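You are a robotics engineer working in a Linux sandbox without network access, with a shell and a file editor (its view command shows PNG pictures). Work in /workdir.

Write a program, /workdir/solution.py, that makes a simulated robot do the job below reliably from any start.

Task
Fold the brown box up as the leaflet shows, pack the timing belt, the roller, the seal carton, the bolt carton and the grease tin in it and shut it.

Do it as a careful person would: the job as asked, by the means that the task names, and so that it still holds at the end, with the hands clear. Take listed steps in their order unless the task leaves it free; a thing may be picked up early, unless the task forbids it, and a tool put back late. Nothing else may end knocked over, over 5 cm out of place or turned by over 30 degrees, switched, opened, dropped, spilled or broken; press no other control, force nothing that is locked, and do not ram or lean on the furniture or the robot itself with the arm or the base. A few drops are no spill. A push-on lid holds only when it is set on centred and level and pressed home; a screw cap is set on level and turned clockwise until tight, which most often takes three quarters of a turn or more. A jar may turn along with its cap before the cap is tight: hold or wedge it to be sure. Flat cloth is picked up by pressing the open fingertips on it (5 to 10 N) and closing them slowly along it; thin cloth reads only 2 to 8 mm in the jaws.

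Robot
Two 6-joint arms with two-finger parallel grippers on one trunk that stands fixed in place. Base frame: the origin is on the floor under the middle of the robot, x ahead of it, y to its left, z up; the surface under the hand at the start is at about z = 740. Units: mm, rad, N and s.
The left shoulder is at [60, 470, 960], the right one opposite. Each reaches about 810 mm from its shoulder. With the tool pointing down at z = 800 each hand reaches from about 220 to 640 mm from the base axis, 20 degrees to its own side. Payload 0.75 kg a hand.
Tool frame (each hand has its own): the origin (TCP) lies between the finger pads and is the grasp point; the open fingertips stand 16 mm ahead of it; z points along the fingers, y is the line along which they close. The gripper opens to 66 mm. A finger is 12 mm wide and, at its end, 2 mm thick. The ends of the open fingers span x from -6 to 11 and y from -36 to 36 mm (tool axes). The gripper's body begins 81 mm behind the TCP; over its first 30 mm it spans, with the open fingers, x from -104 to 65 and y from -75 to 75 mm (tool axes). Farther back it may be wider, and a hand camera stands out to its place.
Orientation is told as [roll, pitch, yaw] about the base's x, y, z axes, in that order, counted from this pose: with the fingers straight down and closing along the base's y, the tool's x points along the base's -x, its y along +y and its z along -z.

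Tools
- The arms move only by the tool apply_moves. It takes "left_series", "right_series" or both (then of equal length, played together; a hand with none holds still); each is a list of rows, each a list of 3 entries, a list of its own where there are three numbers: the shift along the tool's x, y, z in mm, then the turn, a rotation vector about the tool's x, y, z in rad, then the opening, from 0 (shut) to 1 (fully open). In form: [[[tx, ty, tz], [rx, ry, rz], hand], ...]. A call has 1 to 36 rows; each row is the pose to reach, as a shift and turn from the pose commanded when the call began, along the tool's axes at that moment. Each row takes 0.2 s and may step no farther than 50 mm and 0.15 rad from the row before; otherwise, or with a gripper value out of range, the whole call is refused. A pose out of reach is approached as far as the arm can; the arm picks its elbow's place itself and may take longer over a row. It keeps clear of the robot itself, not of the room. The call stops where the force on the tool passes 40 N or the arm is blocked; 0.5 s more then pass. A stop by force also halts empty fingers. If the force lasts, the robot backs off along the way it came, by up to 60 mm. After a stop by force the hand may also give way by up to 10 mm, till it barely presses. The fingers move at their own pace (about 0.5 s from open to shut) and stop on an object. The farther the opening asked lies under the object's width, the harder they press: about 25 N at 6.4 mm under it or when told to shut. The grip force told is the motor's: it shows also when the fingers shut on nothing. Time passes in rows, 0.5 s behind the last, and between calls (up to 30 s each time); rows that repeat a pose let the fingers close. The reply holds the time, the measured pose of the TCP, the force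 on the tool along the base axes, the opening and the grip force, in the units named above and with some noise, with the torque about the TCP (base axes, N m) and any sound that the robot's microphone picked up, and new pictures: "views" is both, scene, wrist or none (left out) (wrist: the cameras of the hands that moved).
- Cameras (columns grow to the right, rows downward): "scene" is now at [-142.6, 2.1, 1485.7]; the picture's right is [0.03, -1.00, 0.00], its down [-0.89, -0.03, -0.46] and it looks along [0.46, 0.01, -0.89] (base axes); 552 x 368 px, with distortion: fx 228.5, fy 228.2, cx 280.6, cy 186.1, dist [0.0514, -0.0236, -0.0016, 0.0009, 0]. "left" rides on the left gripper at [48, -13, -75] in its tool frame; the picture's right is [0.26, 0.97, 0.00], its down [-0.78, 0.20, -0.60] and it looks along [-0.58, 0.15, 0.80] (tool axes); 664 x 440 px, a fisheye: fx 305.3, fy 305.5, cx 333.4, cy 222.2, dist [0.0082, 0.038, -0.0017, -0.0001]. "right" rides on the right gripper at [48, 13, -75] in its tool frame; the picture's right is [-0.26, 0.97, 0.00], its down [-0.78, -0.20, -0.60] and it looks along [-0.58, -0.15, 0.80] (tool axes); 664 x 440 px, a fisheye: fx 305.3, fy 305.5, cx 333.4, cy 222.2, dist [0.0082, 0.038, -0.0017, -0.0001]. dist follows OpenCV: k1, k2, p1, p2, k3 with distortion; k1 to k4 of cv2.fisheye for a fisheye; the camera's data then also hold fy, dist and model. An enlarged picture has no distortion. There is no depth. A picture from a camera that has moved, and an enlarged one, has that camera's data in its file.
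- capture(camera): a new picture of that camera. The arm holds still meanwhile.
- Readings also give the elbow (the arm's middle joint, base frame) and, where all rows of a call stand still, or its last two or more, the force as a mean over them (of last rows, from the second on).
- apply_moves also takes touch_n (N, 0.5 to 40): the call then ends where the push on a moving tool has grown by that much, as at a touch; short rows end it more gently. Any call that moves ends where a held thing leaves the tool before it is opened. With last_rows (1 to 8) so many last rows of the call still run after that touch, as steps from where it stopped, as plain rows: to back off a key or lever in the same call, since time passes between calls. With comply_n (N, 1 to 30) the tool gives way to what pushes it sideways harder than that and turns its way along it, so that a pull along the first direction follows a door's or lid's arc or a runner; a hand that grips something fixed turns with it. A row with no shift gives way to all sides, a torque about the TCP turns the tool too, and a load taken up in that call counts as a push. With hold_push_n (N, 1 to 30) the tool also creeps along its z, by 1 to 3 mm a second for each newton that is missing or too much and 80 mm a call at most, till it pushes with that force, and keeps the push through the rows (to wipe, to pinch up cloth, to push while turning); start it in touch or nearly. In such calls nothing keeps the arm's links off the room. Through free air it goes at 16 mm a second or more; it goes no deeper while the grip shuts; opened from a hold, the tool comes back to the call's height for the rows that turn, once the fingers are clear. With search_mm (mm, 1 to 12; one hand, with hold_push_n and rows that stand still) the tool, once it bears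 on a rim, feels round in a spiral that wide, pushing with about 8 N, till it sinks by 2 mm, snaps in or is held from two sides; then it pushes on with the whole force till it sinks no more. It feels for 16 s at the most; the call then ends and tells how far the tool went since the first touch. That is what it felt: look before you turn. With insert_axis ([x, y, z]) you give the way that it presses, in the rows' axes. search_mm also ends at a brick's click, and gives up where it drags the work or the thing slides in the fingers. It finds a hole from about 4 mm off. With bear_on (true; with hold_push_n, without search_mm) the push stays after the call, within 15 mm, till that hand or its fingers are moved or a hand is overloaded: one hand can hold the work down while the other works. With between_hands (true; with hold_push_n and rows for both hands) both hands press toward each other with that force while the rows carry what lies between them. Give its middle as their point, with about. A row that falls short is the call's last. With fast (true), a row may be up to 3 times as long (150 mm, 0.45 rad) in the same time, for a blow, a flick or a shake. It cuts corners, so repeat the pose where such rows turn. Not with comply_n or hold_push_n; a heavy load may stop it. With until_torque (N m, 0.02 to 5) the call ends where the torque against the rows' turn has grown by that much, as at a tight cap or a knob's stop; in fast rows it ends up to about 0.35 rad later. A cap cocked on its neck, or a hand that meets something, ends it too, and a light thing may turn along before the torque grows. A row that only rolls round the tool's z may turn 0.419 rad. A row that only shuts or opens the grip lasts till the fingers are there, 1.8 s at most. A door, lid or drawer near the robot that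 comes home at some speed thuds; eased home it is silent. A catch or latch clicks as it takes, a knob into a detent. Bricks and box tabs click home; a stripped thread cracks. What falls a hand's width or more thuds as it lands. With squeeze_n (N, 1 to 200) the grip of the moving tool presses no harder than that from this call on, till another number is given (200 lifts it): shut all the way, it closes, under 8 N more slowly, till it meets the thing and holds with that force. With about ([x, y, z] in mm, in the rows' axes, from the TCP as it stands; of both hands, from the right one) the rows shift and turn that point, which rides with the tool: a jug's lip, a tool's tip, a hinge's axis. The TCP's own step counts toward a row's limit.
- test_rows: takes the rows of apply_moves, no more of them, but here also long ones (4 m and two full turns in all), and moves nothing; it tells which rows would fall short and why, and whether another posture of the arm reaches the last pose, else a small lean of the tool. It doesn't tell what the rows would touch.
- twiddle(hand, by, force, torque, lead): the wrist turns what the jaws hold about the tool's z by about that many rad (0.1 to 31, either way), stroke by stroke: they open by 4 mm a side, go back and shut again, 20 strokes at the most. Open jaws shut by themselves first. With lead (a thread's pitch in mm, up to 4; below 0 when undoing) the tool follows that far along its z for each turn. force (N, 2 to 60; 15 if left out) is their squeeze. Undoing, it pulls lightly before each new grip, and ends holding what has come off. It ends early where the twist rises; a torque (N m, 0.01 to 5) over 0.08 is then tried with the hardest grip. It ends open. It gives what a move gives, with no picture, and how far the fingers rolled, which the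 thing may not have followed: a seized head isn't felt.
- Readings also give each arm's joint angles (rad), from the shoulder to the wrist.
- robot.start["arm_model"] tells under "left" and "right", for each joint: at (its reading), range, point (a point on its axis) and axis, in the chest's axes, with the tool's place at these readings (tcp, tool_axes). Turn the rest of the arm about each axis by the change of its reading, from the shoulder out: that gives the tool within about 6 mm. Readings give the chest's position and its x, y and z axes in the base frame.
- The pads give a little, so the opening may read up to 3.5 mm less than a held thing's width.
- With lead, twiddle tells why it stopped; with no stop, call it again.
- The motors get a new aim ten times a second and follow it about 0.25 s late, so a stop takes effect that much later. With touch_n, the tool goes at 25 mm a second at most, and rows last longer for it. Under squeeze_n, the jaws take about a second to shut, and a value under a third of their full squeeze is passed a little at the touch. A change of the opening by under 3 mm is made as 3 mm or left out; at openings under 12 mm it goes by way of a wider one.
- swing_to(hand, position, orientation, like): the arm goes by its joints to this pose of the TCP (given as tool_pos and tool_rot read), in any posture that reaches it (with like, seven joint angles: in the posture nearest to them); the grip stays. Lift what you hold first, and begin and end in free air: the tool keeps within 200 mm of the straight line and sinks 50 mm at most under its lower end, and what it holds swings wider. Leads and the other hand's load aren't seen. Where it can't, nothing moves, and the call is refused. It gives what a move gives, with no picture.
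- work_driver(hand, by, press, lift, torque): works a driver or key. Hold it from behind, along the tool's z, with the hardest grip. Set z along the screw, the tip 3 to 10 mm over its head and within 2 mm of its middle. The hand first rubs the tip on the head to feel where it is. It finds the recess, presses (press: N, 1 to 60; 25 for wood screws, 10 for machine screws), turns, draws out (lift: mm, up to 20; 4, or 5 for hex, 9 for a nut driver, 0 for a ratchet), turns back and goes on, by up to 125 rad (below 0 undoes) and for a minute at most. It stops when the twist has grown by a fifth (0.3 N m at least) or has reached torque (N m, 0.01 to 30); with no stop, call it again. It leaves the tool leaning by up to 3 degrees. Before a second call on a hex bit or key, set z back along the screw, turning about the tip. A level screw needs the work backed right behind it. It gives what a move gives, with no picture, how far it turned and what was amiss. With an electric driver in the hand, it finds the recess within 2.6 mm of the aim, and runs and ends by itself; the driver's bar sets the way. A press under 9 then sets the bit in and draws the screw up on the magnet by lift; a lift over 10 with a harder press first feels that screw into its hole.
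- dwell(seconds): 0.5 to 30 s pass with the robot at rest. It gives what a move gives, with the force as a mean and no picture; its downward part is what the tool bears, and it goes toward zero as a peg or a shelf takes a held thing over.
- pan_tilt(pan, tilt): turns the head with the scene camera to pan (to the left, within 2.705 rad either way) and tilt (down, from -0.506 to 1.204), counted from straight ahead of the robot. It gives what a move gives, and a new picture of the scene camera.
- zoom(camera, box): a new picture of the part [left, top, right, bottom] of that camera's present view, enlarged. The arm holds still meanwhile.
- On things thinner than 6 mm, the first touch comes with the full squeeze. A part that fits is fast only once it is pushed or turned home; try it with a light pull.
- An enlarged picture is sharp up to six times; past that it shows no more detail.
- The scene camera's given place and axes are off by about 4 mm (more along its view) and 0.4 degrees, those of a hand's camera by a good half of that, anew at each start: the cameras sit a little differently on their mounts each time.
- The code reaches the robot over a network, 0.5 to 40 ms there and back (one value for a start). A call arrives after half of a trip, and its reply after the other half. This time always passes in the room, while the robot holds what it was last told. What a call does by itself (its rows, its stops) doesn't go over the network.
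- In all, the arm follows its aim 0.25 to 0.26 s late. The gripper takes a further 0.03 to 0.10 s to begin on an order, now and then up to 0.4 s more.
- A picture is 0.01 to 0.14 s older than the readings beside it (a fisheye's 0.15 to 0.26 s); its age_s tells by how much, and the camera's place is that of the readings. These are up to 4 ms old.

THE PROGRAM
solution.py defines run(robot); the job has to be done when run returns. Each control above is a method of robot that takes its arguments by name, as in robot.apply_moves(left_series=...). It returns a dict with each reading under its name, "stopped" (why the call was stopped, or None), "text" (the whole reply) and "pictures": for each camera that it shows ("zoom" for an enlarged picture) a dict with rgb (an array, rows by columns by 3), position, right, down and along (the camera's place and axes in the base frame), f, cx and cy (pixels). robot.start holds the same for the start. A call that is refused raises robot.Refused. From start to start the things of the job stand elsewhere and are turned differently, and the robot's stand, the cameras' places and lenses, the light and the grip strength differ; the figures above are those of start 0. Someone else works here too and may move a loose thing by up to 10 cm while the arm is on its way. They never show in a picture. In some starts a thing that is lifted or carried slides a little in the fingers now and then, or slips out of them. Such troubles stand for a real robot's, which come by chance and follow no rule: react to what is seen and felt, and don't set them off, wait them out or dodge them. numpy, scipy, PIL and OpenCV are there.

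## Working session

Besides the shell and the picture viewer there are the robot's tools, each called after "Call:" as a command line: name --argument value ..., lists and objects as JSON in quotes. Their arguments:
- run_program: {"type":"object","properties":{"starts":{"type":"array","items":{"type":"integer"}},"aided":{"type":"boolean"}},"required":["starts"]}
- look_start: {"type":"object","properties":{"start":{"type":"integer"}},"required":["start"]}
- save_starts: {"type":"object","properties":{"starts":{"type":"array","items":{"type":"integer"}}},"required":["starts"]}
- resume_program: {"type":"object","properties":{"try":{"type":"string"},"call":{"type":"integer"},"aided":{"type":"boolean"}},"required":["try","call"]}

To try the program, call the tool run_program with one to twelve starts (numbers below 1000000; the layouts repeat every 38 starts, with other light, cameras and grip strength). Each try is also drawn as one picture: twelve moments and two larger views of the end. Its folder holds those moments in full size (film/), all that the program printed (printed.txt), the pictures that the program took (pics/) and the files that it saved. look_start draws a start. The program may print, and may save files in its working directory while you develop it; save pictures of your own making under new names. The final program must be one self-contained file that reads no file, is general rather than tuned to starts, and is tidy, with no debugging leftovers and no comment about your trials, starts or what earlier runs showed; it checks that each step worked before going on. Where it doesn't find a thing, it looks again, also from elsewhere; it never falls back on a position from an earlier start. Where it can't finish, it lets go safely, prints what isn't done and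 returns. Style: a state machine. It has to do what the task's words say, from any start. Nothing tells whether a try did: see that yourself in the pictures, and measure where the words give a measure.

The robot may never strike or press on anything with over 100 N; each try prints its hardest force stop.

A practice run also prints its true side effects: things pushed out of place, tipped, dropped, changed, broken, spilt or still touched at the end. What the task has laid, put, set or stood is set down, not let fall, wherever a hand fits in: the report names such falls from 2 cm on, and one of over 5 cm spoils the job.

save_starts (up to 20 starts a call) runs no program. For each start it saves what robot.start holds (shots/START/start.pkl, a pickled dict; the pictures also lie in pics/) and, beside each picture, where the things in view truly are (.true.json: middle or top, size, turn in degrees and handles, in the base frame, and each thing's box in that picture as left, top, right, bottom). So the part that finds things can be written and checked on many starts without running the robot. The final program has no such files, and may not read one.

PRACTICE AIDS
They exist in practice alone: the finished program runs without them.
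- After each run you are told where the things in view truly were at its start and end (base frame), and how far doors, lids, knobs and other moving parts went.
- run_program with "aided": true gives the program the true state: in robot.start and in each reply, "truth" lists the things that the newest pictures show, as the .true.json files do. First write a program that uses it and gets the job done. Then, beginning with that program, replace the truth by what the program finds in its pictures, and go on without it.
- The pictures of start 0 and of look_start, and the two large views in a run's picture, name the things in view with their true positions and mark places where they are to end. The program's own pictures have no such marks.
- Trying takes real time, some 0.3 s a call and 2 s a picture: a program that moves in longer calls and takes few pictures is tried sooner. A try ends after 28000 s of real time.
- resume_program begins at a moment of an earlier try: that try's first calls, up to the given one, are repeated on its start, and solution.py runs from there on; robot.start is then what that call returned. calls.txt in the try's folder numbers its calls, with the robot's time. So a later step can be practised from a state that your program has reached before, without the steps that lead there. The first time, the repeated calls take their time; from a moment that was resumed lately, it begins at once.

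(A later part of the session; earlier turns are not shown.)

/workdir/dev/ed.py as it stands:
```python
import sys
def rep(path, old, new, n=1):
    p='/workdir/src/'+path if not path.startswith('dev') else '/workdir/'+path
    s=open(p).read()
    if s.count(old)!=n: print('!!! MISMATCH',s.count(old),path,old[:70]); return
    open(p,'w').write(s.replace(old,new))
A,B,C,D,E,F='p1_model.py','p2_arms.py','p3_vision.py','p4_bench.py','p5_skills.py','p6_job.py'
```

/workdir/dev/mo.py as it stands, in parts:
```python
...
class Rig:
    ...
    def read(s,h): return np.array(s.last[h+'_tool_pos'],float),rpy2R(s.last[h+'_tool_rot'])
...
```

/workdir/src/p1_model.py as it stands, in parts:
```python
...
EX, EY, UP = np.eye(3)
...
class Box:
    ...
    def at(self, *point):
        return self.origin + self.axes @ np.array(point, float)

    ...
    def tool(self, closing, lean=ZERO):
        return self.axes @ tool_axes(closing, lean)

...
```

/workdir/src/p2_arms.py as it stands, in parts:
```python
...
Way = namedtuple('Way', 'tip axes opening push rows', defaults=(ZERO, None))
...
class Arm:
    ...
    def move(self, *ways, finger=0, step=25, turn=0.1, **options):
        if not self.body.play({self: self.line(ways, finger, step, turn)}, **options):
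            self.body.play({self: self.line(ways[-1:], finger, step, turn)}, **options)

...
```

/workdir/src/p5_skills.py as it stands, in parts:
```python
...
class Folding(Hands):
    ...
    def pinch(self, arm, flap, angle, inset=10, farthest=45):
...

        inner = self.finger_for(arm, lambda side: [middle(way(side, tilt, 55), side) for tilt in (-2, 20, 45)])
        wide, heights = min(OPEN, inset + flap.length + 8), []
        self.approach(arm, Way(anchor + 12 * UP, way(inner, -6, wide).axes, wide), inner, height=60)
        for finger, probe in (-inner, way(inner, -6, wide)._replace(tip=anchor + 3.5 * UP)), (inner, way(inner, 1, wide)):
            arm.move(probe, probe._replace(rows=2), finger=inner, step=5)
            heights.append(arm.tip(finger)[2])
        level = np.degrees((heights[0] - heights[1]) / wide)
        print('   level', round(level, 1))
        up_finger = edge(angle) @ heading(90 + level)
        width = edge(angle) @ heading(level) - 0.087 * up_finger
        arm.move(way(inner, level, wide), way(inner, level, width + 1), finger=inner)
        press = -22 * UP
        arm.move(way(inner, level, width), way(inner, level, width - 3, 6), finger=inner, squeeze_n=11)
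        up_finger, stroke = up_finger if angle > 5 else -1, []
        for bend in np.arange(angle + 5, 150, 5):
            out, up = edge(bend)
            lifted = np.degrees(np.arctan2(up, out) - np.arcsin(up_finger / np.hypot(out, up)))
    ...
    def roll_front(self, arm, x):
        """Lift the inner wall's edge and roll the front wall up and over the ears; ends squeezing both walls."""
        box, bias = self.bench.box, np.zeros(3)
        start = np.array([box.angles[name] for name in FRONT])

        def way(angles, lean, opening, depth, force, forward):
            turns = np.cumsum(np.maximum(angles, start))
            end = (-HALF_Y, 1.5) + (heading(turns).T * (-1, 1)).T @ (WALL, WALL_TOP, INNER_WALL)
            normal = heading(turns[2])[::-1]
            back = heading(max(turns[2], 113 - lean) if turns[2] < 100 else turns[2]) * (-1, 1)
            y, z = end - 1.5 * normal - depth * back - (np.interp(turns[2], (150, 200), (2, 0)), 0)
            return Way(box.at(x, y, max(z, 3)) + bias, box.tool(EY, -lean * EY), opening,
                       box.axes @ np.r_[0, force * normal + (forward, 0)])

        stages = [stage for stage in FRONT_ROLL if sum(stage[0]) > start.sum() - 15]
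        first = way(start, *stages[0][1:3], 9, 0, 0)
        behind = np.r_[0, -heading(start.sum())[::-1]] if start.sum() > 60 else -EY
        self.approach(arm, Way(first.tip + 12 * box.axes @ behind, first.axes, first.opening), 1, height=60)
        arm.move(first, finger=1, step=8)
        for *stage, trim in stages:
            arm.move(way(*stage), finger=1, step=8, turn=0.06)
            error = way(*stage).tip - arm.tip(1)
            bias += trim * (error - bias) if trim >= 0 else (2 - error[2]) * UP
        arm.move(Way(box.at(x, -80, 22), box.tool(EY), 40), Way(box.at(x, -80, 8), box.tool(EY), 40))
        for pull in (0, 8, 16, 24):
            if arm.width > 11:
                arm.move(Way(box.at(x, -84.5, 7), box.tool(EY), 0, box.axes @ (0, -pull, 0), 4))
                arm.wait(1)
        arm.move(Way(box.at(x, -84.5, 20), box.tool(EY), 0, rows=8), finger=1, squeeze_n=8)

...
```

```bash
cd /workdir; cat src/p6_job.py; cat dev/dbg.py; cat dev/build.sh dev/last.sh dev/mv.sh
```

```text
# ------------------------------------------------------------------------------------------- the job

STATION_X, STATION_Y = 386, -60
LOCKED = (*FRONT, 'far side', 'near side', 'far front ear', 'near front ear')
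TRIES = 5


class Job(Folding, Carrying):
    """The state machine. A state that works leads to the next; one that fails leads by 'recover' back to itself."""

    def __init__(self, robot):
        body = Body(robot)
        super().__init__(body, Bench(body))
        self.states = {
            'survey the table': self.survey,
            'calibrate the arms': self.calibrate,
            **{f'raise the {end} side': partial(self.side, end) for end in ('far', 'near')},
            **{f'fold the {end} {row} ear in': partial(self.ear, end, row)
               for end in ('near', 'far') for row in ('back', 'front')},
            'bend the inner wall': self.inner_wall,
            'lock the front wall': self.front,
            **{f'raise the {end} wing': partial(self.wing, end) for end in ('far', 'near')},
            'raise the flap': self.flap,
            **{f'pack the {name}': partial(self.pack, name) for name in KINDS},
            'lift the lid': self.lid,
            'shut the box': self.shut,
        }
        self.todo, self.failures = list(self.states), Counter()

    def run(self):
        state = self.todo[0]
        while state != 'end':
            state = self.recover() if state == 'recover' else self.attempt(state)
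        print('Not done: ' + ', '.join(self.todo) + '.' if self.todo else 'The box is folded, packed and shut.')

    def attempt(self, state):
        try:
            self.states[state]()
        except (Trouble, self.body.robot.Refused) as trouble:
            print(f'Failed to {state}: {trouble}.')
            self.failures[state] += 1
            return 'recover'
        self.todo.remove(state)
        return self.todo[0] if self.todo else 'end'

    def recover(self):
        """Take the hands out of the work; then try again, or give up."""
        for _ in range(3):
            try:
                for arm in sorted(self.body.arms, key=lambda arm: -arm.tip()[2]):
                    if arm.tip()[2] < TABLE + 240:
                        self.withdraw(arm)
                self.park()
                break
            except (Trouble, self.body.robot.Refused) as trouble:
                print(f'Failed to clear the hands: {trouble}.')
        return self.todo[0] if self.failures[self.todo[0]] < TRIES else 'end'

    # ---- getting ready

    def survey(self):
        self.park()
        self.bench.survey()

    def calibrate(self):
        """Photograph the flat blank from many poses of each hand; this tells the joints' and cameras' errors."""
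        bench, random = self.bench, np.random.default_rng(sum(self.failures.values()))
        views = [bench.look()]
        for arm, span in (self.right, (-170, 30)), (self.left, (30, 280)):
            ways, solids = [], bench.solids(box=True)
            for x, y, z, turn, way_of_lean, lean in random.uniform((-130, span[0], 60, -50, -25, 0),
                                                                   (110, span[1], 150, 140, 115, 40), (300, 6)):
                axes = tool_axes(np.r_[heading(90 + arm.sign * turn), 0], -lean * np.r_[heading(arm.sign * way_of_lean), 0])
                way = Way(bench.box.at(x, y, z), axes, OPEN)
                if len(ways) < 10 and arm.ease([way], solids, room=40) > 0.8:
                    ways.append(way)
            for way in sorted(ways, key=lambda way: arm.solve(way)[5]):
                arm.travel(way, solids, margin=25)
                views.append(bench.wrist(arm))
            self.park(arm)
        before = bench.box
        bench.look()
        if np.linalg.norm(bench.box.origin - before.origin) > 3:
            raise Trouble('the blank has been moved')
        bench.box, bench.errors = fit_cameras(views, bench.box)
        for arm in self.body.arms:
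            arm.set_offsets(bench.errors[arm.name][6:])
        bench.survey()
        for name in KINDS.keys() - bench.items.keys():
            self.locate(name)

    def prepare(self, near=0, far=0, room=True):
        """Clear the hands, the items and the furniture for work that reaches this far toward X's two ends."""
        bench = self.bench
        low, high = max(PLATFORM_EDGE + 30 + near, 345), min(bench.leaflet[0] - far, 405)
        for _ in range(12):
            self.park()
            view = bench.look()
            if room:
                bench.spot(view)
            x, y, turn = bench.box.place
            there = low <= x <= high and abs(y - STATION_Y) < 15 and abs(turn) < 0.06
            if not far:
                wanted = max(low + 6, min(STATION_X, bench.leaflet[0] - 145))
            else:
                wanted = min(STATION_X, high - 7)
            move = ZERO if there else np.array([wanted, STATION_Y, 0]) - bench.box.place
            boxes = [bench.box.changed(share * move) for share in np.linspace(0, 1, 6)[1:]]
            in_way = [item for item in bench.items.values() if room and (
                intrudes(item, boxes[-1], ELBOW_ROOM) or any(intrudes(item, box, BLANK) for box in boxes))]
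            if in_way:
                self.put_aside(self.locate(in_way[0].name), boxes)
            elif there:
                return
            else:
                self.drag(boxes[-1])
        raise Trouble('the box does not come to its place')

    def release(self, holder):
        self.park(holder.other)
        self.lift_off(holder)

    # ---- folding

    @staticmethod
    def side_flap(end):
        return Flap(f'{end} side', np.array([SIDES[end] * HALF_X, -50, 0]), -SIDES[end] * EX, WALL, -10 * EY, 0.35, 12, 154)

    def side(self, end):
        self.prepare(**{end: 163})
        self.hold(self.left, 55, EX, 40, OPEN, 26)
        self.raise_flap(self.right, self.side_flap(end), 84, -80, (f'{end} front ear', f'{end} back ear'))
        self.release(self.left)

    def ear(self, end, row):
        name, arm, y = f'{end} {row} ear', *((self.right, -1) if row == 'front' else (self.left, 1))
        self.prepare(**{end: 158})
        if row == 'front':
            self.hold(self.left, 55, EX, 40, OPEN, 26)
        else:
            self.hold(self.right, -20, -EX, -25, 30, 26)
        for top in (146, 149, 152, None):
            angle = self.peer(arm, 115 * y, name)[name]
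            if angle > 72:
                return self.release(arm.other)
            if top:
                self.bench.expect(**{name: self.turn_ear(arm, SIDES[end], y, angle, top + 3 * y)})
        raise Trouble(f'the {name} does not stay in')

    def inner_wall(self):
        self.prepare()
        flap = Flap('inner wall', np.array([-15, -143, 0]), EY, 49.3, ZERO, 0, 0, 0)
        for _ in range(5):
            angles = self.peer(self.right, -160, 'wall top')
            bend = angles['wall top'] + angles['inner wall']
            if bend > 12:
                return
            bend = self.pinch(self.right, flap, bend * (bend > 4), inset=9, farthest=40)
            self.bench.expect(wall_top=bend / 2, inner_wall=0)
        raise Trouble('the inner wall does not stay up')

    def front(self):
        bench, left, right = self.bench, self.left, self.right
        self.prepare(near=130, far=170)
        self.hold(left, 45, EX, 40, 8, 26)
        for end in SIDES:
            angle = self.peer(right, -80, f'{end} side')[f'{end} side']
            if angle < 88:
                self.sweep(right, self.side_flap(end), angle, 96)
        self.peer(right, -140, 'inner wall')
        self.body.clicks = 0
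        self.roll_front(right, 45)
        bench.expect(**dict.fromkeys(LOCKED, 90))
        if right.width > 12:
            raise Trouble('the inner wall did not come down')
        self.lift_off(left)
        box = bench.box

        def on_wall(option):
            away = unit((option[0], 1, 0))
            return [Way(box.at(-68, -91, 56), box.tool(np.cross(away, UP), option[1] * away), 0)]

        self.press(left, on_wall(self.easiest(left, product((0, -0.3), (25, 30, 35, 40)), on_wall,
                                              lambda option: -0.02 * option[1]))[0], (4, 12, 20, 28))
        self.park(left)
        self.lift_off(right, opening=40)
        self.peer(right, -90, 'front wall')
        box = bench.box

        def on_top(closing):
            return [Way(box.at(0, -87, 52), box.tool(closing * EX), OPEN)]

        self.press(right, on_top(self.easiest(right, (1, -1), on_top))[0], (4, 14, 24, 33))
        if self.body.clicks < 2 or self.peer(right, -90, 'front wall')['front wall'] < 84:
            raise Trouble('the tabs did not click into their slots')
        bench.expect(**dict.fromkeys(LOCKED, 90))
        bench.bent -= set(LOCKED)

    def wing(self, end):
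        self.prepare(**{end: 150})
        self.hold(self.right, 168, EX, -36, 20, 24)
        flap = Flap(f'{end} wing', np.array([SIDES[end] * WING_X, 272, 0]), -SIDES[end] * EX, 40, 4 * EY, 0.28, 10, 155)
        self.raise_flap(self.left, flap, 86, 290)
        self.release(self.right)

    def flap(self):
        """The flap is bent only part of the way: its spring against the front wall is what keeps the lid shut."""
        self.prepare()
        self.hold(self.right, 168, EX, -36, 20, 24)
        self.raise_flap(self.left, Flap('flap', np.array([0, 312.7, 0]), -EY, FLAP, ZERO, 0.3, 10, 96), 46, 320)
        self.release(self.right)

    # ---- packing and shutting

    def pack(self, name):
        for _ in range(5):
            self.prepare(room=False)
            item = self.locate(name)
            if self.bench.in_box(item, margin=9):
                return
            rating, *how = self.plan(item, self.slots(item))
            if rating > 0.1:
                self.carry(item, *how)
            else:
                self.put_aside(item, [self.bench.box])
        raise Trouble(f'the {name} does not get into the box')

    def lid(self):
        self.prepare(room=False)
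        self.peer(self.left, 280, 'near wing')
        self.lift_lid(self.left)
        self.bench.expect(back_wall=18, lid=12)
        self.park()
        self.bench.look('back wall', 'lid')
        if self.bench.box.angles['back wall'] + self.bench.box.angles['lid'] < 18:
            raise Trouble('the lid does not stay up')

    def shut(self):
        bench = self.bench
        self.park()
        bench.look('back wall', 'lid')
        self.swing_lid(self.left)
        bench.look('lid')
        self.tuck_flap(self.right, self.left)
        self.park()
        self.right.wait(5)
        bench.look('lid', 'flap')
        if bench.box.angles['back wall'] + bench.box.angles['lid'] < 175 or bench.box.angles['flap'] < 75:
            raise Trouble('the lid does not stay shut')


def run(robot):
    Job(robot).run()


# ======== debug add-on
import pickle as _pk, glob as _gl, time as _tm, sys as _sys
np.set_printoptions(precision=1, suppress=True, linewidth=200)
_SEEN = {}; _N = [0]; _LOOKS = []; _JOB = []
STOP_AT = None
def _tn(n):
    n = n.replace('near', 'left').replace('far', 'right').replace('wing', 'lid wing')
    return 'brown box ' + ('lid flap' if n == 'flap' else n)
def _short(n): return ''.join(w[0] for w in n.split()) if n not in ('flap','far wing') else {'flap':'flap','far wing':'fwg'}[n]
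class _R:
    def __init__(s, r): s.r = r; s.start = r.start; s.Refused = r.Refused; s.now = {}; s.clock = r.start['clock']; s.note(r.start)
    def note(s, rep):
        s.now = {t['name']: t for t in rep.get('truth', [])}; _SEEN.update(s.now); s.clock = rep.get('clock', s.clock)
    def __getattr__(s, k):
        def call(**kw):
            rep = getattr(s.r, k)(**kw); _N[0] += 1; s.note(rep)
            if k == 'apply_moves':
                for l in rep['text'].split('\n'):
                    if l.startswith(('stopped', 'heard')) or 'out of reach' in l: print(f'   NOTE[{_N[0]}]', l.replace('; the commanded pose is now the measured one','').replace(' (the readings are from after the stop)','')[:200], _where())
            return rep
        return call
def _where():
    f = _sys._getframe(); out = []
    while f:
        if f.f_code.co_name not in ('_where','call','play','_play','move','run','attempt','_attempt','<module>','_run_code','_run_module_as_main','_w'): out.append(f'{f.f_code.co_name}:{f.f_lineno}')
        f = f.f_back
    return ' '.join(out[:3])
def _true_box(now):
    if 'brown box' not in now: return None
    c = now['brown box']; A = [(0, 0)]; P = [c['centre'][:2]]
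    for n, p in (('left side', (-101.5, 0)), ('right side', (101.5, 0)), ('front wall', (0, -91.6)), ('back wall', (0, 91.6))):
        if 'brown box ' + n in now: A.append(p); P.append(now['brown box ' + n]['pivot'][:2])
    A = np.array(A, float); P = np.array(P, float); a = A - A.mean(0); p = P - P.mean(0); y0 = np.radians(c['yaw'])
    y = np.arctan2((a[:, 0] * p[:, 1] - a[:, 1] * p[:, 0]).sum() + 3000 * np.sin(y0), (a * p).sum() + 3000 * np.cos(y0))
    return np.r_[P.mean(0) - yaw(y)[:2, :2] @ A.mean(0), y]
def _angs(names=None):
    now = _JOB[0].body.robot.now
    return ' '.join(f"{_short(n)}={now[_tn(n)]['now']:.0f}" for n in (names or PANELS) if _tn(n) in now and 'now' in now[_tn(n)] and (names or abs(now[_tn(n)]['now']) > 1.5))
_fit = fit_box; _LAST = {}
def fit_box(views, box, loose=(), bent=()):
    out = _fit(views, box, loose, bent); _LAST.update(views=views, box=box, loose=tuple(loose), bent=tuple(bent), q=out[1]); return out
_look = Bench.look; _vinit = View.__init__
def _vi(s, picture, *a):
    _vinit(s, picture, *a); s.rgb = picture['rgb']; s.gain = None
View.__init__ = _vi
def look(s, *loose, arm=None):
    before = s.box
    try: return _look(s, *loose, arm=arm)
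    finally:
        r = s.body.robot; tb = _true_box(_SEEN); b = s.box; k = len(_LOOKS); _LOOKS.append(0)
        tr = {n: _SEEN[_tn(n)]['now'] for n in PANELS if 'now' in _SEEN.get(_tn(n), {})}
        show = [n for n in PANELS if n in loose or abs(b.angles[n] - tr.get(n, b.angles[n])) > 6]
        print(f'  look{k}[{_N[0]}] {arm.name[0] if arm else "s"} q={_LAST["q"]:.2f} at', b.place * (1, 1, 57.3), 'err', None if tb is None else (b.place - tb) * (1, 1, 57.3),
              *[f'{_short(n)}={b.angles[n]:.0f}/{tr.get(n, np.nan):.0f}' for n in show])
        V = [dict(name=v.name, rgb=cv2.imencode('.png', v.rgb)[1], place=v.place, axes=v.axes, focal=v.focal, centre=v.centre, lens=v.lens, free=cv2.imencode('.png', np.uint8(v.free))[1]) for v in _LAST['views']]
        _pk.dump(dict(views=V, place=before.place, angles=before.angles, loose=loose, bent=_LAST['bent'], true=(tb, tr), got=(b.place, b.angles)), open(f'look{k:03d}.pkl', 'wb'))
Bench.look = look
_spot = Bench.spot
def spot(s, view, names=KINDS, *a):
    found = _spot(s, view, names, *a)
    if len(names) == 1:
        n = list(names)[0]; t = _SEEN.get(n)
        print(f'  spot {view.name[0]} {n}', *((s.items[n].foot, None if t is None else np.r_[s.items[n].foot[:2] - t['centre'][:2], (np.degrees(s.items[n].turn) - t['yaw'] + 45) % 90 - 45]) if found else ('MISSING', t and (t['centre'], t.get('tilt')))))
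    return found
Bench.spot = spot
def _wrap(cls, name, show):
    f = getattr(cls, name)
    def _w(s, *a, **k):
        out = f(s, *a, **k); print(f'  {name}[{_N[0]}]', show(s, out, *a, **k)); return out
    setattr(cls, name, _w)
_wrap(Carrying, 'plan', lambda s, o, item, goals: (item.name, round(o[0], 2), o[1] and o[1].name, o[2] and tuple(o[2]), o[3] and o[3].foot))
for _n in ('swing_lid', 'tuck_flap', 'lift_lid', 'roll_front', 'press'): _wrap(Folding, _n, lambda s, o, arm, *a, **k: f'w={arm.width:.1f} ' + _angs())
_wrap(Hands, 'drag', lambda s, o, goal: goal.place)
_wrap(Carrying, 'tug', lambda s, o, item, b: item.foot)
_wrap(Bench, 'map_table', lambda s, o: (s.leaflet, [(b.centre + b.half * (1, 1, 1))[1].round() for b in s.furniture[-3:-2]], [(b.centre - b.half)[1].round() for b in s.furniture[-2:-1]], {k[:4]: v.foot[:2].round().tolist() for k, v in s.items.items()}, {k: np.r_[e[:3], np.degrees(e[6:])] for k, e in s.errors.items() if e.any()}))
_play0 = Body.play
def _play(s, plans, **o):
    want = {a: rows[-1] for a, rows in plans.items()}
    try: return _play0(s, plans, **o)
    finally:
        out = [f'{_N[0]} {_where()}']
        for a in s.arms:
            row = want.get(a, a.row); P, A = a.forward(row.joints)[:2]; w = P + A @ fingertip(0)
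            if a in want or row.push.any(): out.append(f"| {a.name[0]}{'*' if a in want else ' '} at {(w - (0, 0, TABLE)).round()} err {(a.tip() - w).round(1)} push {row.push.round()} F {np.array(s.last[a.name + '_ft_force']).round()} w {a.width:.1f}/{row.opening:.0f} g {a.squeeze:.0f}")
        with open('moves.txt', 'a') as f: f.write(' '.join(out) + ' # ' + _angs() + '\n')
Body.play = _play
def _state(job):
    b = job.bench; plain = lambda v: {k: x for k, x in v.__dict__.items() if k not in ('view', 'body', 'kind')}
    return dict(arms=[dict(offsets=a.offsets, sent=a.sent, row=tuple(a.row)) for a in job.body.arms], todo=list(job.todo), errors=b.errors, bent=set(b.bent), leaflet=b.leaflet,
                box=b.box and (b.box.place, b.box.angles), furniture=[tuple(x) for x in b.furniture], items=[(i.name, i.foot, i.turn) for i in b.items.values()],
                overview=b.overview and {k: v for k, v in plain(b.overview).items() if k not in ('colours', 'rgb')}, plan=b.floor_plan and plain(b.floor_plan), last={k: v for k, v in job.body.last.items() if k != 'pictures'}, n=_N[0], seen=dict(_SEEN))
def _restore(job, d):
    b = job.bench
    for a, x in zip(job.body.arms, d['arms']): a.offsets, a.sent, a.row = x['offsets'], x['sent'], Row(*x['row'])
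    job.todo = [s for s in job.states if list(job.states).index(s) >= list(job.states).index(d['todo'][0])]
    b.errors, b.bent, b.leaflet = d['errors'], d['bent'], d['leaflet']; b.box = Box(*d['box'][0], d['box'][1]); b.furniture = [Solid(*x) for x in d['furniture']]
    b.items = {i[0]: Item(*i) for i in d['items']}; b.overview = View.__new__(View); b.overview.__dict__.update(d['overview']); b.floor_plan = Patch.__new__(Patch); b.floor_plan.__dict__.update(d['plan'])
    job.body.last = d['last']; _N[0] = d['n']; _SEEN.update(d['seen'])
_attempt0 = Job.attempt
def _attempt(s, state):
    s.right.wait(0.2); L = s.body.last
    print(f'== {state} @call {_N[0]} t={L["clock"]:.0f}')
    _pk.dump(_state(s), open(f"st_{L['clock']:.1f}_{L['right_tool_pos'][0]:.0f}.pkl", 'wb'))
    if state == STOP_AT or sum(s.failures.values()) >= MAX_FAIL: return 'end'
    return _attempt0(s, state)
Job.attempt = _attempt
MAX_FAIL = 4
def run(robot):
    r = _R(robot); job = Job(r); _JOB.append(job)
    if r.clock > 1:
        fs = sorted(_gl.glob('/workdir/runs/*/st_*.pkl'), key=lambda f: (-abs(float(f.split('st_')[1].split('_')[0]) - r.clock), f)); _restore(job, _pk.load(open(fs[-1], 'rb'))); print('restored', fs[-1], r.clock)
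    try: job.run()
    finally: print('final', _angs()); print(' ' * 2500)
cd /workdir; for f in src/p*.py; do python3 -c "import sys; print(open(sys.argv[1]).read().rstrip()+'\n\n')" $f; done | python3 -c "import sys; print(sys.stdin.read().rstrip())" > solution.py
if [ "$1" != final ]; then cat dev/dbg.py >> solution.py; [ -n "$1" ] && echo "$1" >> solution.py; fi
python3 -c "import runpy; runpy.run_path('solution.py')"
d=$(ls -d /workdir/runs/* | tail -1); echo $d; grep -v '^ *$' $d/printed.txt | cut -c1-${1:-200}
# mv.sh run first last [pattern to drop]
awk -v a=$2 -v b=$3 '$1>=a && $1<=b' /workdir/runs/$1/moves.txt | grep -v -E "${4:-travel|wait}" | sed -E 's/\| [lr]  at [^|]*//; s/\. / /g; s/\.\]/]/g; s/ +/ /g; s/ [a-z_]+:[0-9]+ \|/ |/' | cut -c1-200
```

```bash
cd /workdir; cat > /tmp/e1.py <<'EOF'
exec(open('/workdir/dev/ed.py').read())
rep(E, "        print('   level', round(level, 1))\n", "")
rep(E, "arm.move(Way(box.at(x, -84.5, 20), box.tool(EY), 0, rows=8), finger=1, squeeze_n=8)", "arm.move(Way(box.at(x, -84.5, 9), box.tool(EY), 0, rows=8), finger=1, squeeze_n=8)")
EOF
python3 /tmp/e1.py; sh dev/build.sh "STOP_AT='pack the timing belt'; MAX_FAIL=2"; ls runs | tail -5; grep '==' runs/077_start13/printed.txt
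```

```text
073_start13
074_start13
075_start13
076_start13
077_start13
== lock the front wall @call 364 t=684
== raise the far wing @call 431 t=785
```

Call:
resume_program --try "077_start13" --call 431 --aided true

```text
start 13: the program ran to its end; ended at 1226 s after 238 calls; force stops 0; side effects: none; picture: runs/078_start13/film.png
truly, at the start (base frame, mm): brown box middle [442.0, -35.0, 741.0], turned 11.0 degrees; timing belt middle [571.0, -476.0, 753.0], turned 46.0 degrees; brown box inside top [442.0, -34.0, 743.0], turned 11.0 degrees; roller middle [442.0, -368.0, 753.0], turned -108.0 degrees; seal carton middle [327.0, 390.0, 751.0], turned -64.0 degrees; bolt carton middle [462.0, 466.0, 752.0], turned 13.0 degrees; grease tin middle [612.0, 274.0, 752.0], turned -44.0 degrees; brown box left lid wing middle [284.0, 167.0, 741.0], turned to 0.0 degrees (shut 90.0, open 0.0); brown box lid middle [398.0, 187.0, 741.0], turned to 0.0 degrees (shut 90.0, open 0.0); brown box left back ear middle [296.0, 53.0, 741.0], turned to 0.0 degrees (shut 90.0, open 0.0); brown box back wall middle [419.0, 78.0, 741.0], turned to -0.0 degrees (shut 90.0, open 0.0); brown box left side middle [319.0, -60.0, 741.0], turned to 0.0 degrees (shut 90.0, open 0.0); brown box lid flap middle [377.0, 291.0, 741.0], turned to 0.0 degrees (shut 90.0, open 0.0); brown box left front ear middle [342.0, -175.0, 741.0], turned to -0.0 degrees (shut 90.0, open 0.0); brown box right lid wing middle [511.0, 212.0, 741.0], turned to 0.0 degrees (shut 90.0, open 0.0); brown box right back ear middle [543.0, 102.0, 741.0], turned to 0.0 degrees (shut 90.0, open 0.0)
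truly, at the end (base frame, mm): brown box middle [388.0, -58.0, 742.0], turned 0.0 degrees; timing belt middle [571.0, -476.0, 753.0], turned 46.0 degrees; brown box inside top [388.0, -57.0, 743.0], turned 0.0 degrees; roller middle [408.0, -465.0, 753.0], turned -107.0 degrees; seal carton middle [327.0, 390.0, 751.0], turned -64.0 degrees; bolt carton middle [462.0, 466.0, 752.0], turned 13.0 degrees; grease tin middle [612.0, 274.0, 752.0], turned -44.0 degrees; brown box back wall middle [388.0, 57.0, 742.0], turned to -0.0 degrees (shut 90.0, open 0.0); brown box lid middle [388.0, 168.0, 741.0], turned to 0.0 degrees (shut 90.0, open 0.0); brown box left back ear middle [313.0, 37.0, 766.0], turned to 73.9 degrees (shut 90.0, open 0.0); brown box right back ear middle [463.0, 36.0, 765.0], turned to 76.2 degrees (shut 90.0, open 0.0); brown box left lid wing middle [291.0, 171.0, 760.0], turned to 88.3 degrees (shut 90.0, open 0.0); brown box right lid wing middle [486.0, 171.0, 760.0], turned to 86.8 degrees (shut 90.0, open 0.0); brown box lid flap middle [388.0, 266.0, 758.0], turned to 54.6 degrees (shut 90.0, open 0.0); brown box left side middle [287.0, -58.0, 766.0], turned to 89.9 degrees (shut 90.0, open 0.0); brown box right side middle [490.0, -58.0, 766.0], turned to 90.3 degrees (shut 90.0, open 0.0)
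truly, parts that move: brown box left lid wing turns from 90 (shut) to 0 (open) degrees: 0 at the start, 0 to 154.7 on the way, 88.3 at the end; brown box lid turns from 90 (shut) to 0 (open) degrees: 0 at the start, -0.2 to 0.2 on the way, 0 at the end; brown box left back ear turns from 90 (shut) to 0 (open) degrees: 0 at the start, 0 to 73.9 on the way, 73.9 at the end; brown box back wall turns from 90 (shut) to 0 (open) degrees: -0 at the start, -0.2 to 0.9 on the way, -0 at the end; brown box left side turns from 90 (shut) to 0 (open) degrees: 0 at the start, 0 to 90.4 on the way, 89.9 at the end; brown box lid flap turns from 90 (shut) to 0 (open) degrees: 0 at the start, 0 to 101.4 on the way, 54.6 at the end; brown box left front ear turns from 90 (shut) to 0 (open) degrees: -0 at the start, -0 to 91.8 on the way, 89.6 at the end; brown box right lid wing turns from 90 (shut) to 0 (open) degrees: 0 at the start, 0 to 160.7 on the way, 86.8 at the end
```

```bash
cd /workdir; sh dev/last.sh 170
```

```text
/workdir/runs/078_start13
restored /workdir/runs/077_start13/st_785.1_393.pkl 785.1
== raise the far wing @call 432 t=786
  look0[434] s q=0.99 at [398.  -54.8  -0.6] err [3.8 4.8 0.4] nbe=88/74
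  look1[442] l q=0.99 at [399.  -53.1  -0.6] err [4.4 5.1 0.7] fwg=-0/0 nbe=88/74
  look2[454] l q=0.99 at [399.1 -53.2  -0.6] err [4.1 4.8 0.6] fwg=5/6 nbe=88/74
  look3[466] l q=0.99 at [400.7 -51.8   0.5] err [4.9 5.4 1. ] fwg=22/23 nbe=88/74
  look4[478] l q=0.99 at [403.1 -50.2   2.3] err [6.1 5.6 1.8] fwg=29/32 nbe=88/74
  look5[498] l q=0.99 at [404.  -49.5   2.8] err [6.6 5.9 1.9] fwg=89/87 nbe=88/74
== raise the near wing @call 501 t=908
  look6[504] s q=0.99 at [404.1 -48.7   2.8] err [6.1 6.1 2. ] nbe=88/74
  look7[512] l q=0.99 at [404.9 -48.    2.8] err [6.7 6.2 2.2] nbe=88/74 nw=0/1
  look8[524] l q=0.99 at [405.1 -47.8   2.8] err [6.7 6.  2. ] nbe=88/74 nw=-1/0
  look9[536] l q=0.99 at [405.3 -47.3   2.8] err [6.7 6.3 2.1] nbe=88/74 nw=-1/1
  look10[548] l q=0.99 at [405.5 -47.3   2.8] err [6.7 6.3 2.3] nbe=88/74 nw=1/2
  look11[560] l q=0.99 at [405.6 -47.    2.8] err [6.8 6.4 2.3] nbe=88/74 nw=1/2
  look12[572] l q=0.99 at [405.8 -47.1   2.8] err [6.8 6.3 2.3] nbe=88/74 nw=21/21
  look13[584] l q=0.99 at [405.9 -47.    2.8] err [6.9 6.4 2.2] nbe=88/74 nw=31/32
Failed to raise the near wing: the near wing does not stay up.
== raise the near wing @call 604 t=1094
  look14[605] s q=0.99 at [406.8 -46.8   2.8] err [6.8 6.6 2.4] nbe=88/74
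  drag[612] [386. -60.   0.]
  look15[615] s q=0.99 at [389.6 -59.    0.8] err [1.2 2.2 2.3] nbe=88/74
  look16[623] l q=0.99 at [390.6 -57.7   0.8] err [4.4 4.9 0.6] nbe=88/74 nw=92/88
== raise the flap @call 626 t=1145
  look17[629] s q=0.99 at [390.8 -56.4   0.7] err [4.2 5.  0.8] nbe=88/74
  look18[637] l q=0.99 at [391.9 -54.8   0.6] err [4.5 5.6 0.7] flap=-2/0 nbe=88/74
  look19[649] l q=0.99 at [391.9 -55.    0.7] err [4.5 5.2 0.8] flap=26/23 nbe=88/74
  look20[666] l q=0.99 at [392.2 -54.6   0.7] err [4.8 5.4 1. ] flap=56/55 nbe=88/74
== pack the timing belt @call 669 t=1226
Not done: pack the timing belt, pack the roller, pack the seal carton, pack the bolt carton, pack the grease tin, lift the lid, shut the box.
final flap=55 fs=90 fbe=76 fwg=87 ns=90 nbe=74 nw=88
```

```bash
cd /workdir; sh dev/mv.sh 078_start13 442 470 | sed -E 's/fs=[0-9]+|ffe=[0-9]+|fbe=[0-9]+|ns=[0-9]+|nfe=[0-9]+|nbe=[0-9]+| fw=[0-9]+|wt=[0-9]+|iw=[0-9]+//g; s/ +/ /g'; echo; sh dev/mv.sh 078_start13 512 572 | sed -E 's/fs=[0-9]+|ffe=[0-9]+|fbe=[0-9]+|ns=[0-9]+|nfe=[0-9]+|nbe=[0-9]+| fw=[0-9]+|wt=[0-9]+|iw=[0-9]+//g; s/ +/ /g'
```

```text
444 approach:1067 pinch:1181 | l* at [518 218 13] err [ 1.2 -0.5 1.1] push [0 0 0] F [ 0 -0 2] w 58.0/58 g 0 
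445 pinch:1183 raise_flap:1255 | l* at [518 218 4] err [-0.7 0.9 -1.3] push [ 0 0 -10] F [-7 3 15] w 57.1/58 g 0 
446 pinch:1183 raise_flap:1255 | l* at [518 218 5] err [-0.7 0.6 -1.7] push [ 0 0 -10] F [2 0 8] w 58.2/58 g 1 
447 pinch:1188 raise_flap:1255 | l* at [514 218 3] err [ 0.4 -0.3 -1.6] push [ 0 0 -10] F [ 4 -1 7] w 51.7/51 g 0 
448 pinch:1190 raise_flap:1255 | l* at [512 218 3] err [ 1.4 -0.1 -1.7] push [ 0 0 -22] F [ 6 -3 12] w 49.6/41 g 9 
449 pinch:1198 raise_flap:1255 | l* at [504 218 19] err [-2.5 -0.3 -3.5] push [ 0 0 -22] F [-3 2 21] w 35.8/37 g 0 
450 pinch:1199 raise_flap:1255 | l* at [513 218 26] err [-1.5 0.5 -1.1] push [ 0 0 -22] F [ 3 -1 8] w 64.1/66 g 0 
451 pinch:1201 raise_flap:1255 | l* at [519 218 66] err [-0.2 -1.8 -0.9] push [0 0 0] F [-0 -0 -2] w 65.9/66 g 0 
456 approach:1067 pinch:1181 | l* at [518 218 13] err [ 0.2 -2 0.4] push [0 0 0] F [ 0 -0 2] w 58.0/58 g 0 
457 pinch:1183 raise_flap:1255 | l* at [518 218 4] err [-2 -0.7 -1.3] push [ 0 0 -10] F [-4 1 13] w 57.0/58 g 0 
458 pinch:1183 raise_flap:1255 | l* at [518 218 5] err [-2.6 -0.6 -1.7] push [ 0 0 -10] F [ 2 -2 7] w 58.2/58 g 0 
459 pinch:1188 raise_flap:1255 | l* at [514 218 3] err [-1.2 -1.3 -1.5] push [ 0 0 -10] F [2 0 1] w 51.5/51 g 1 
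460 pinch:1190 raise_flap:1255 | l* at [512 218 3] err [ 0.7 -1.1 -1.8] push [ 0 0 -22] F [ 8 -4 11] w 51.0/41 g 10 
461 pinch:1198 raise_flap:1255 | l* at [504 218 19] err [ 4 1.9 -1.9] push [ 0 0 -22] F [10 -5 13] w 37.7/37 g 3 
462 pinch:1199 raise_flap:1255 | l* at [513 218 26] err [ 0.6 3.2 -1.2] push [ 0 0 -22] F [ 5 -1 10] w 63.6/66 g 0 
463 pinch:1201 raise_flap:1255 | l* at [519 218 66] err [ 0.4 1.1 -2.1] push [0 0 0] F [ 1 -0 -3] w 65.8/66 g 0 
468 approach:1067 pinch:1181 | l* at [514 221 13] err [ 0.9 1 -1.1] push [0 0 0] F [-1 1 0] w 57.8/58 g 0 
469 pinch:1183 raise_flap:1255 | l* at [514 221 4] err [-0.3 1.6 -1.3] push [ 0 0 -10] F [-2 3 13] w 57.3/58 g 0 
470 pinch:1183 raise_flap:1255 | l* at [514 221 5] err [-0.5 1.3 -1.5] push [ 0 0 -10] F [4 0 6] w 57.8/58 g 0 

514 approach:1067 pinch:1181 | l* at [276 218 13] err [ 1.2 -0.2 2.1] push [0 0 0] F [ 0 -1 1] w 57.5/58 g 0 
515 pinch:1183 raise_flap:1255 | l* at [276 218 4] err [-2.1 3.3 -2 ] push [ 0 0 -10] F [-1 2 9] w 57.5/58 g 0 
516 pinch:1183 raise_flap:1255 | l* at [276 218 5] err [-2 2.3 -1.6] push [ 0 0 -10] F [-4 5 9] w 57.3/58 g 0 
517 pinch:1188 raise_flap:1255 | l* at [279 218 3] err [-1.4 1 -0.7] push [ 0 0 -10] F [-2 1 -0] w 51.2/51 g 0 
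518 pinch:1190 raise_flap:1255 | l* at [281 218 3] err [-2.2 1.3 -1.5] push [ 0 0 -22] F [-2 0 17] w 46.5/41 g 9 
519 pinch:1198 raise_flap:1255 | l* at [289 219 19] err [ 0 1.1 -2.9] push [ 0 0 -22] F [-1 2 16] w 37.1/37 g 0 
520 pinch:1199 raise_flap:1255 | l* at [281 218 26] err [-1 0.7 -1.8] push [ 0 0 -22] F [ 1 0 11] w 63.7/66 g 0 
521 pinch:1201 raise_flap:1255 | l* at [274 218 66] err [ 1.8 -2.1 0.2] push [0 0 0] F [ 0 -1 -2] w 65.5/66 g 0 
526 approach:1067 pinch:1181 | l* at [276 218 13] err [ 3.1 -1 1 ] push [0 0 0] F [1 0 2] w 57.5/58 g 0 
527 pinch:1183 raise_flap:1255 | l* at [276 218 4] err [-0.5 2.9 -2.1] push [ 0 0 -10] F [ 0 2 13] w 57.5/58 g 0 
528 pinch:1183 raise_flap:1255 | l* at [276 218 5] err [ 0 2.1 -1.8] push [ 0 0 -10] F [-4 3 12] w 57.1/58 g 0 
529 pinch:1188 raise_flap:1255 | l* at [280 218 3] err [-0.5 1.6 -1 ] push [ 0 0 -10] F [-0 0 0] w 51.1/51 g 0 
530 pinch:1190 raise_flap:1255 | l* at [282 219 3] err [-1.6 0.8 -1.7] push [ 0 0 -22] F [-2 2 16] w 48.0/41 g 10 
531 pinch:1198 raise_flap:1255 | l* at [289 219 19] err [ 1.2 0.8 -2.8] push [ 0 0 -22] F [-1 3 16] w 37.4/37 g 0 
532 pinch:1199 raise_flap:1255 | l* at [281 219 26] err [-0.2 0.4 -1.5] push [ 0 0 -22] F [ 1 0 12] w 64.1/66 g 0 
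533 pinch:1201 raise_flap:1255 | l* at [274 218 66] err [ 1.1 -1.4 0.8] push [0 0 0] F [-1 -0 -2] w 65.9/66 g 0 
538 approach:1067 pinch:1181 | l* at [276 219 13] err [ 1.7 -1.8 1.6] push [0 0 0] F [1 0 1] w 58.0/58 g 0 
539 pinch:1183 raise_flap:1255 | l* at [276 219 4] err [-1.6 2 -1.9] push [ 0 0 -10] F [-2 3 12] w 58.0/58 g 0 
540 pinch:1183 raise_flap:1255 | l* at [276 219 5] err [-2.2 1.6 -1.7] push [ 0 0 -10] F [-4 5 10] w 57.5/58 g 0 
541 pinch:1188 raise_flap:1255 | l* at [280 219 3] err [-1.8 1.8 -0.9] push [ 0 0 -10] F [-2 1 1] w 51.1/51 g 0 
542 pinch:1190 raise_flap:1255 | l* at [282 219 3] err [-1.8 1.6 -1.9] push [ 0 0 -22] F [-3 3 18] w 47.5/41 g 10 
543 pinch:1198 raise_flap:1255 | l* at [289 219 19] err [ 0.6 1.6 -2.9] push [ 0 0 -22] F [-1 2 16] w 37.2/37 g 0 
544 pinch:1199 raise_flap:1255 | l* at [281 219 26] err [-0.6 0.9 -1.5] push [ 0 0 -22] F [ 2 0 10] w 64.0/66 g 0 
545 pinch:1201 raise_flap:1255 | l* at [274 219 66] err [ 0.8 -1.2 1.9] push [0 0 0] F [ 0 1 -3] w 65.8/66 g 0 
550 approach:1067 pinch:1181 | l* at [276 219 13] err [ 1.9 -1.8 2.2] push [0 0 0] F [ 0 -0 1] w 57.8/58 g 0 
551 pinch:1183 raise_flap:1255 | l* at [276 219 4] err [-1.6 2.1 -1.8] push [ 0 0 -10] F [-1 2 13] w 57.7/58 g 0 
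552 pinch:1183 raise_flap:1255 | l* at [276 219 5] err [-1.4 1.4 -1.6] push [ 0 0 -10] F [-4 4 10] w 57.4/58 g 0 
553 pinch:1188 raise_flap:1255 | l* at [280 219 3] err [-1.4 0.9 -1 ] push [ 0 0 -10] F [-0 -1 2] w 51.2/51 g 0 
554 pinch:1190 raise_flap:1255 | l* at [282 219 3] err [-2.3 0.9 -1.7] push [ 0 0 -22] F [-1 -1 13] w 46.6/41 g 8 
555 pinch:1198 raise_flap:1255 | l* at [290 219 19] err [-0.1 0.6 -3 ] push [ 0 0 -22] F [-2 1 12] w 36.4/37 g 0 
556 pinch:1199 raise_flap:1255 | l* at [281 219 26] err [-1.7 0.1 -1.3] push [ 0 0 -22] F [ 1 -0 9] w 64.3/66 g 0 
557 pinch:1201 raise_flap:1255 | l* at [275 219 66] err [ 1.1 -2.7 1.8] push [0 0 0] F [-1 -0 -1] w 65.9/66 g 0 
562 approach:1067 pinch:1181 | l* at [277 219 13] err [ 0.5 -0.6 1.8] push [0 0 0] F [ 1 -0 1] w 58.0/58 g 0 
563 pinch:1183 raise_flap:1255 | l* at [277 219 4] err [-1.4 3.2 -1.9] push [ 0 0 -10] F [ 0 1 10] w 58.0/58 g 0 
564 pinch:1183 raise_flap:1255 | l* at [276 219 5] err [-1.2 2.8 -1.8] push [ 0 0 -10] F [-4 5 11] w 57.5/58 g 0 
565 pinch:1188 raise_flap:1255 | l* at [280 219 3] err [-0.6 1.9 -1.1] push [ 0 0 -10] F [-1 2 1] w 51.2/51 g 0 
566 pinch:1190 raise_flap:1255 | l* at [282 219 3] err [-1.8 2 -1.6] push [ 0 0 -22] F [-3 3 18] w 48.2/41 g 10 
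567 pinch:1198 raise_flap:1255 | l* at [290 220 19] err [-6.1 1.3 -2.1] push [ 0 0 -22] F [-6 5 18] w 38.6/37 g 5 
568 pinch:1199 raise_flap:1255 | l* at [281 219 26] err [-8.4 0.7 -1.4] push [ 0 0 -22] F [-3 1 11] w 63.4/66 g 0 
569 pinch:1201 raise_flap:1255 | l* at [275 219 66] err [ 1.5 -2.4 1.3] push [0 0 0] F [ 0 1 -2] w 65.9/66 g 0 
```

```bash
cd /workdir; sh dev/build.sh "STOP_AT='lift the lid'; MAX_FAIL=3"
```

```text
(no output)
```

Call:
resume_program --try "078_start13" --call 669 --aided true

```text
start 13: the program ran to its end; ended at 1633 s after 341 calls; force stops 0; side effects: none; picture: runs/079_start13/film.png
truly, at the start (base frame, mm): brown box middle [442.0, -35.0, 741.0], turned 11.0 degrees; timing belt middle [571.0, -476.0, 753.0], turned 46.0 degrees; brown box inside top [442.0, -34.0, 743.0], turned 11.0 degrees; roller middle [442.0, -368.0, 753.0], turned -108.0 degrees; seal carton middle [327.0, 390.0, 751.0], turned -64.0 degrees; bolt carton middle [462.0, 466.0, 752.0], turned 13.0 degrees; grease tin middle [612.0, 274.0, 752.0], turned -44.0 degrees; brown box left lid wing middle [284.0, 167.0, 741.0], turned to 0.0 degrees (shut 90.0, open 0.0); brown box lid middle [398.0, 187.0, 741.0], turned to 0.0 degrees (shut 90.0, open 0.0); brown box left back ear middle [296.0, 53.0, 741.0], turned to 0.0 degrees (shut 90.0, open 0.0); brown box back wall middle [419.0, 78.0, 741.0], turned to -0.0 degrees (shut 90.0, open 0.0); brown box left side middle [319.0, -60.0, 741.0], turned to 0.0 degrees (shut 90.0, open 0.0); brown box lid flap middle [377.0, 291.0, 741.0], turned to 0.0 degrees (shut 90.0, open 0.0); brown box left front ear middle [342.0, -175.0, 741.0], turned to -0.0 degrees (shut 90.0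, open 0.0); brown box right lid wing middle [511.0, 212.0, 741.0], turned to 0.0 degrees (shut 90.0, open 0.0); brown box right back ear middle [543.0, 102.0, 741.0], turned to 0.0 degrees (shut 90.0, open 0.0)
truly, at the end (base frame, mm): brown box middle [388.0, -66.0, 741.0], turned 1.0 degrees; timing belt middle [338.0, -71.0, 756.0], turned -88.0 degrees; brown box inside top [388.0, -64.0, 743.0], turned 1.0 degrees; roller middle [446.0, -94.0, 756.0], turned 75.0 degrees; seal carton middle [392.0, -28.0, 754.0], turned 91.0 degrees; bolt carton middle [396.0, 425.0, 752.0], turned 0.0 degrees; grease tin middle [612.0, 274.0, 752.0], turned -44.0 degrees; vice jaw middle [233.0, -780.0, 950.0], slid to -0.0 (shut 0.0, open 80.0); vice screw bar middle [158.0, -780.0, 926.0], turned to -0.0 degrees (shut 0.0, open 200.0); brown box lid flap middle [383.0, 258.0, 758.0], turned to 54.2 degrees (shut 90.0, open 0.0); scrap tray middle [475.0, 710.0, 753.0], turned -90.0 degrees; brown box left lid wing middle [287.0, 162.0, 760.0], turned to 88.2 degrees (shut 90.0, open 0.0); brown box wall top middle [390.0, -154.0, 790.0], turned to 89.5 degrees (shut 90.0, open 0.0)
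truly, parts that move: brown box left lid wing turns from 90 (shut) to 0 (open) degrees: 0 at the start, 0 to 154.7 on the way, 88.2 at the end; brown box lid turns from 90 (shut) to 0 (open) degrees: 0 at the start, 0 to 0.2 on the way, -0 at the end; brown box left back ear turns from 90 (shut) to 0 (open) degrees: 0 at the start, 0 to 73.9 on the way, 73.9 at the end; brown box back wall turns from 90 (shut) to 0 (open) degrees: -0 at the start, -0.2 to 0.1 on the way, 0 at the end; brown box left side turns from 90 (shut) to 0 (open) degrees: 0 at the start, 0 to 90.2 on the way, 89.9 at the end; brown box lid flap turns from 90 (shut) to 0 (open) degrees: 0 at the start, 0 to 101.4 on the way, 54.2 at the end; brown box left front ear turns from 90 (shut) to 0 (open) degrees: -0 at the start, -0 to -0 on the way, -0 at the end; brown box right lid wing turns from 90 (shut) to 0 (open) degrees: 0 at the start, 0 to 160.7 on the way, 86.7 at the end
```

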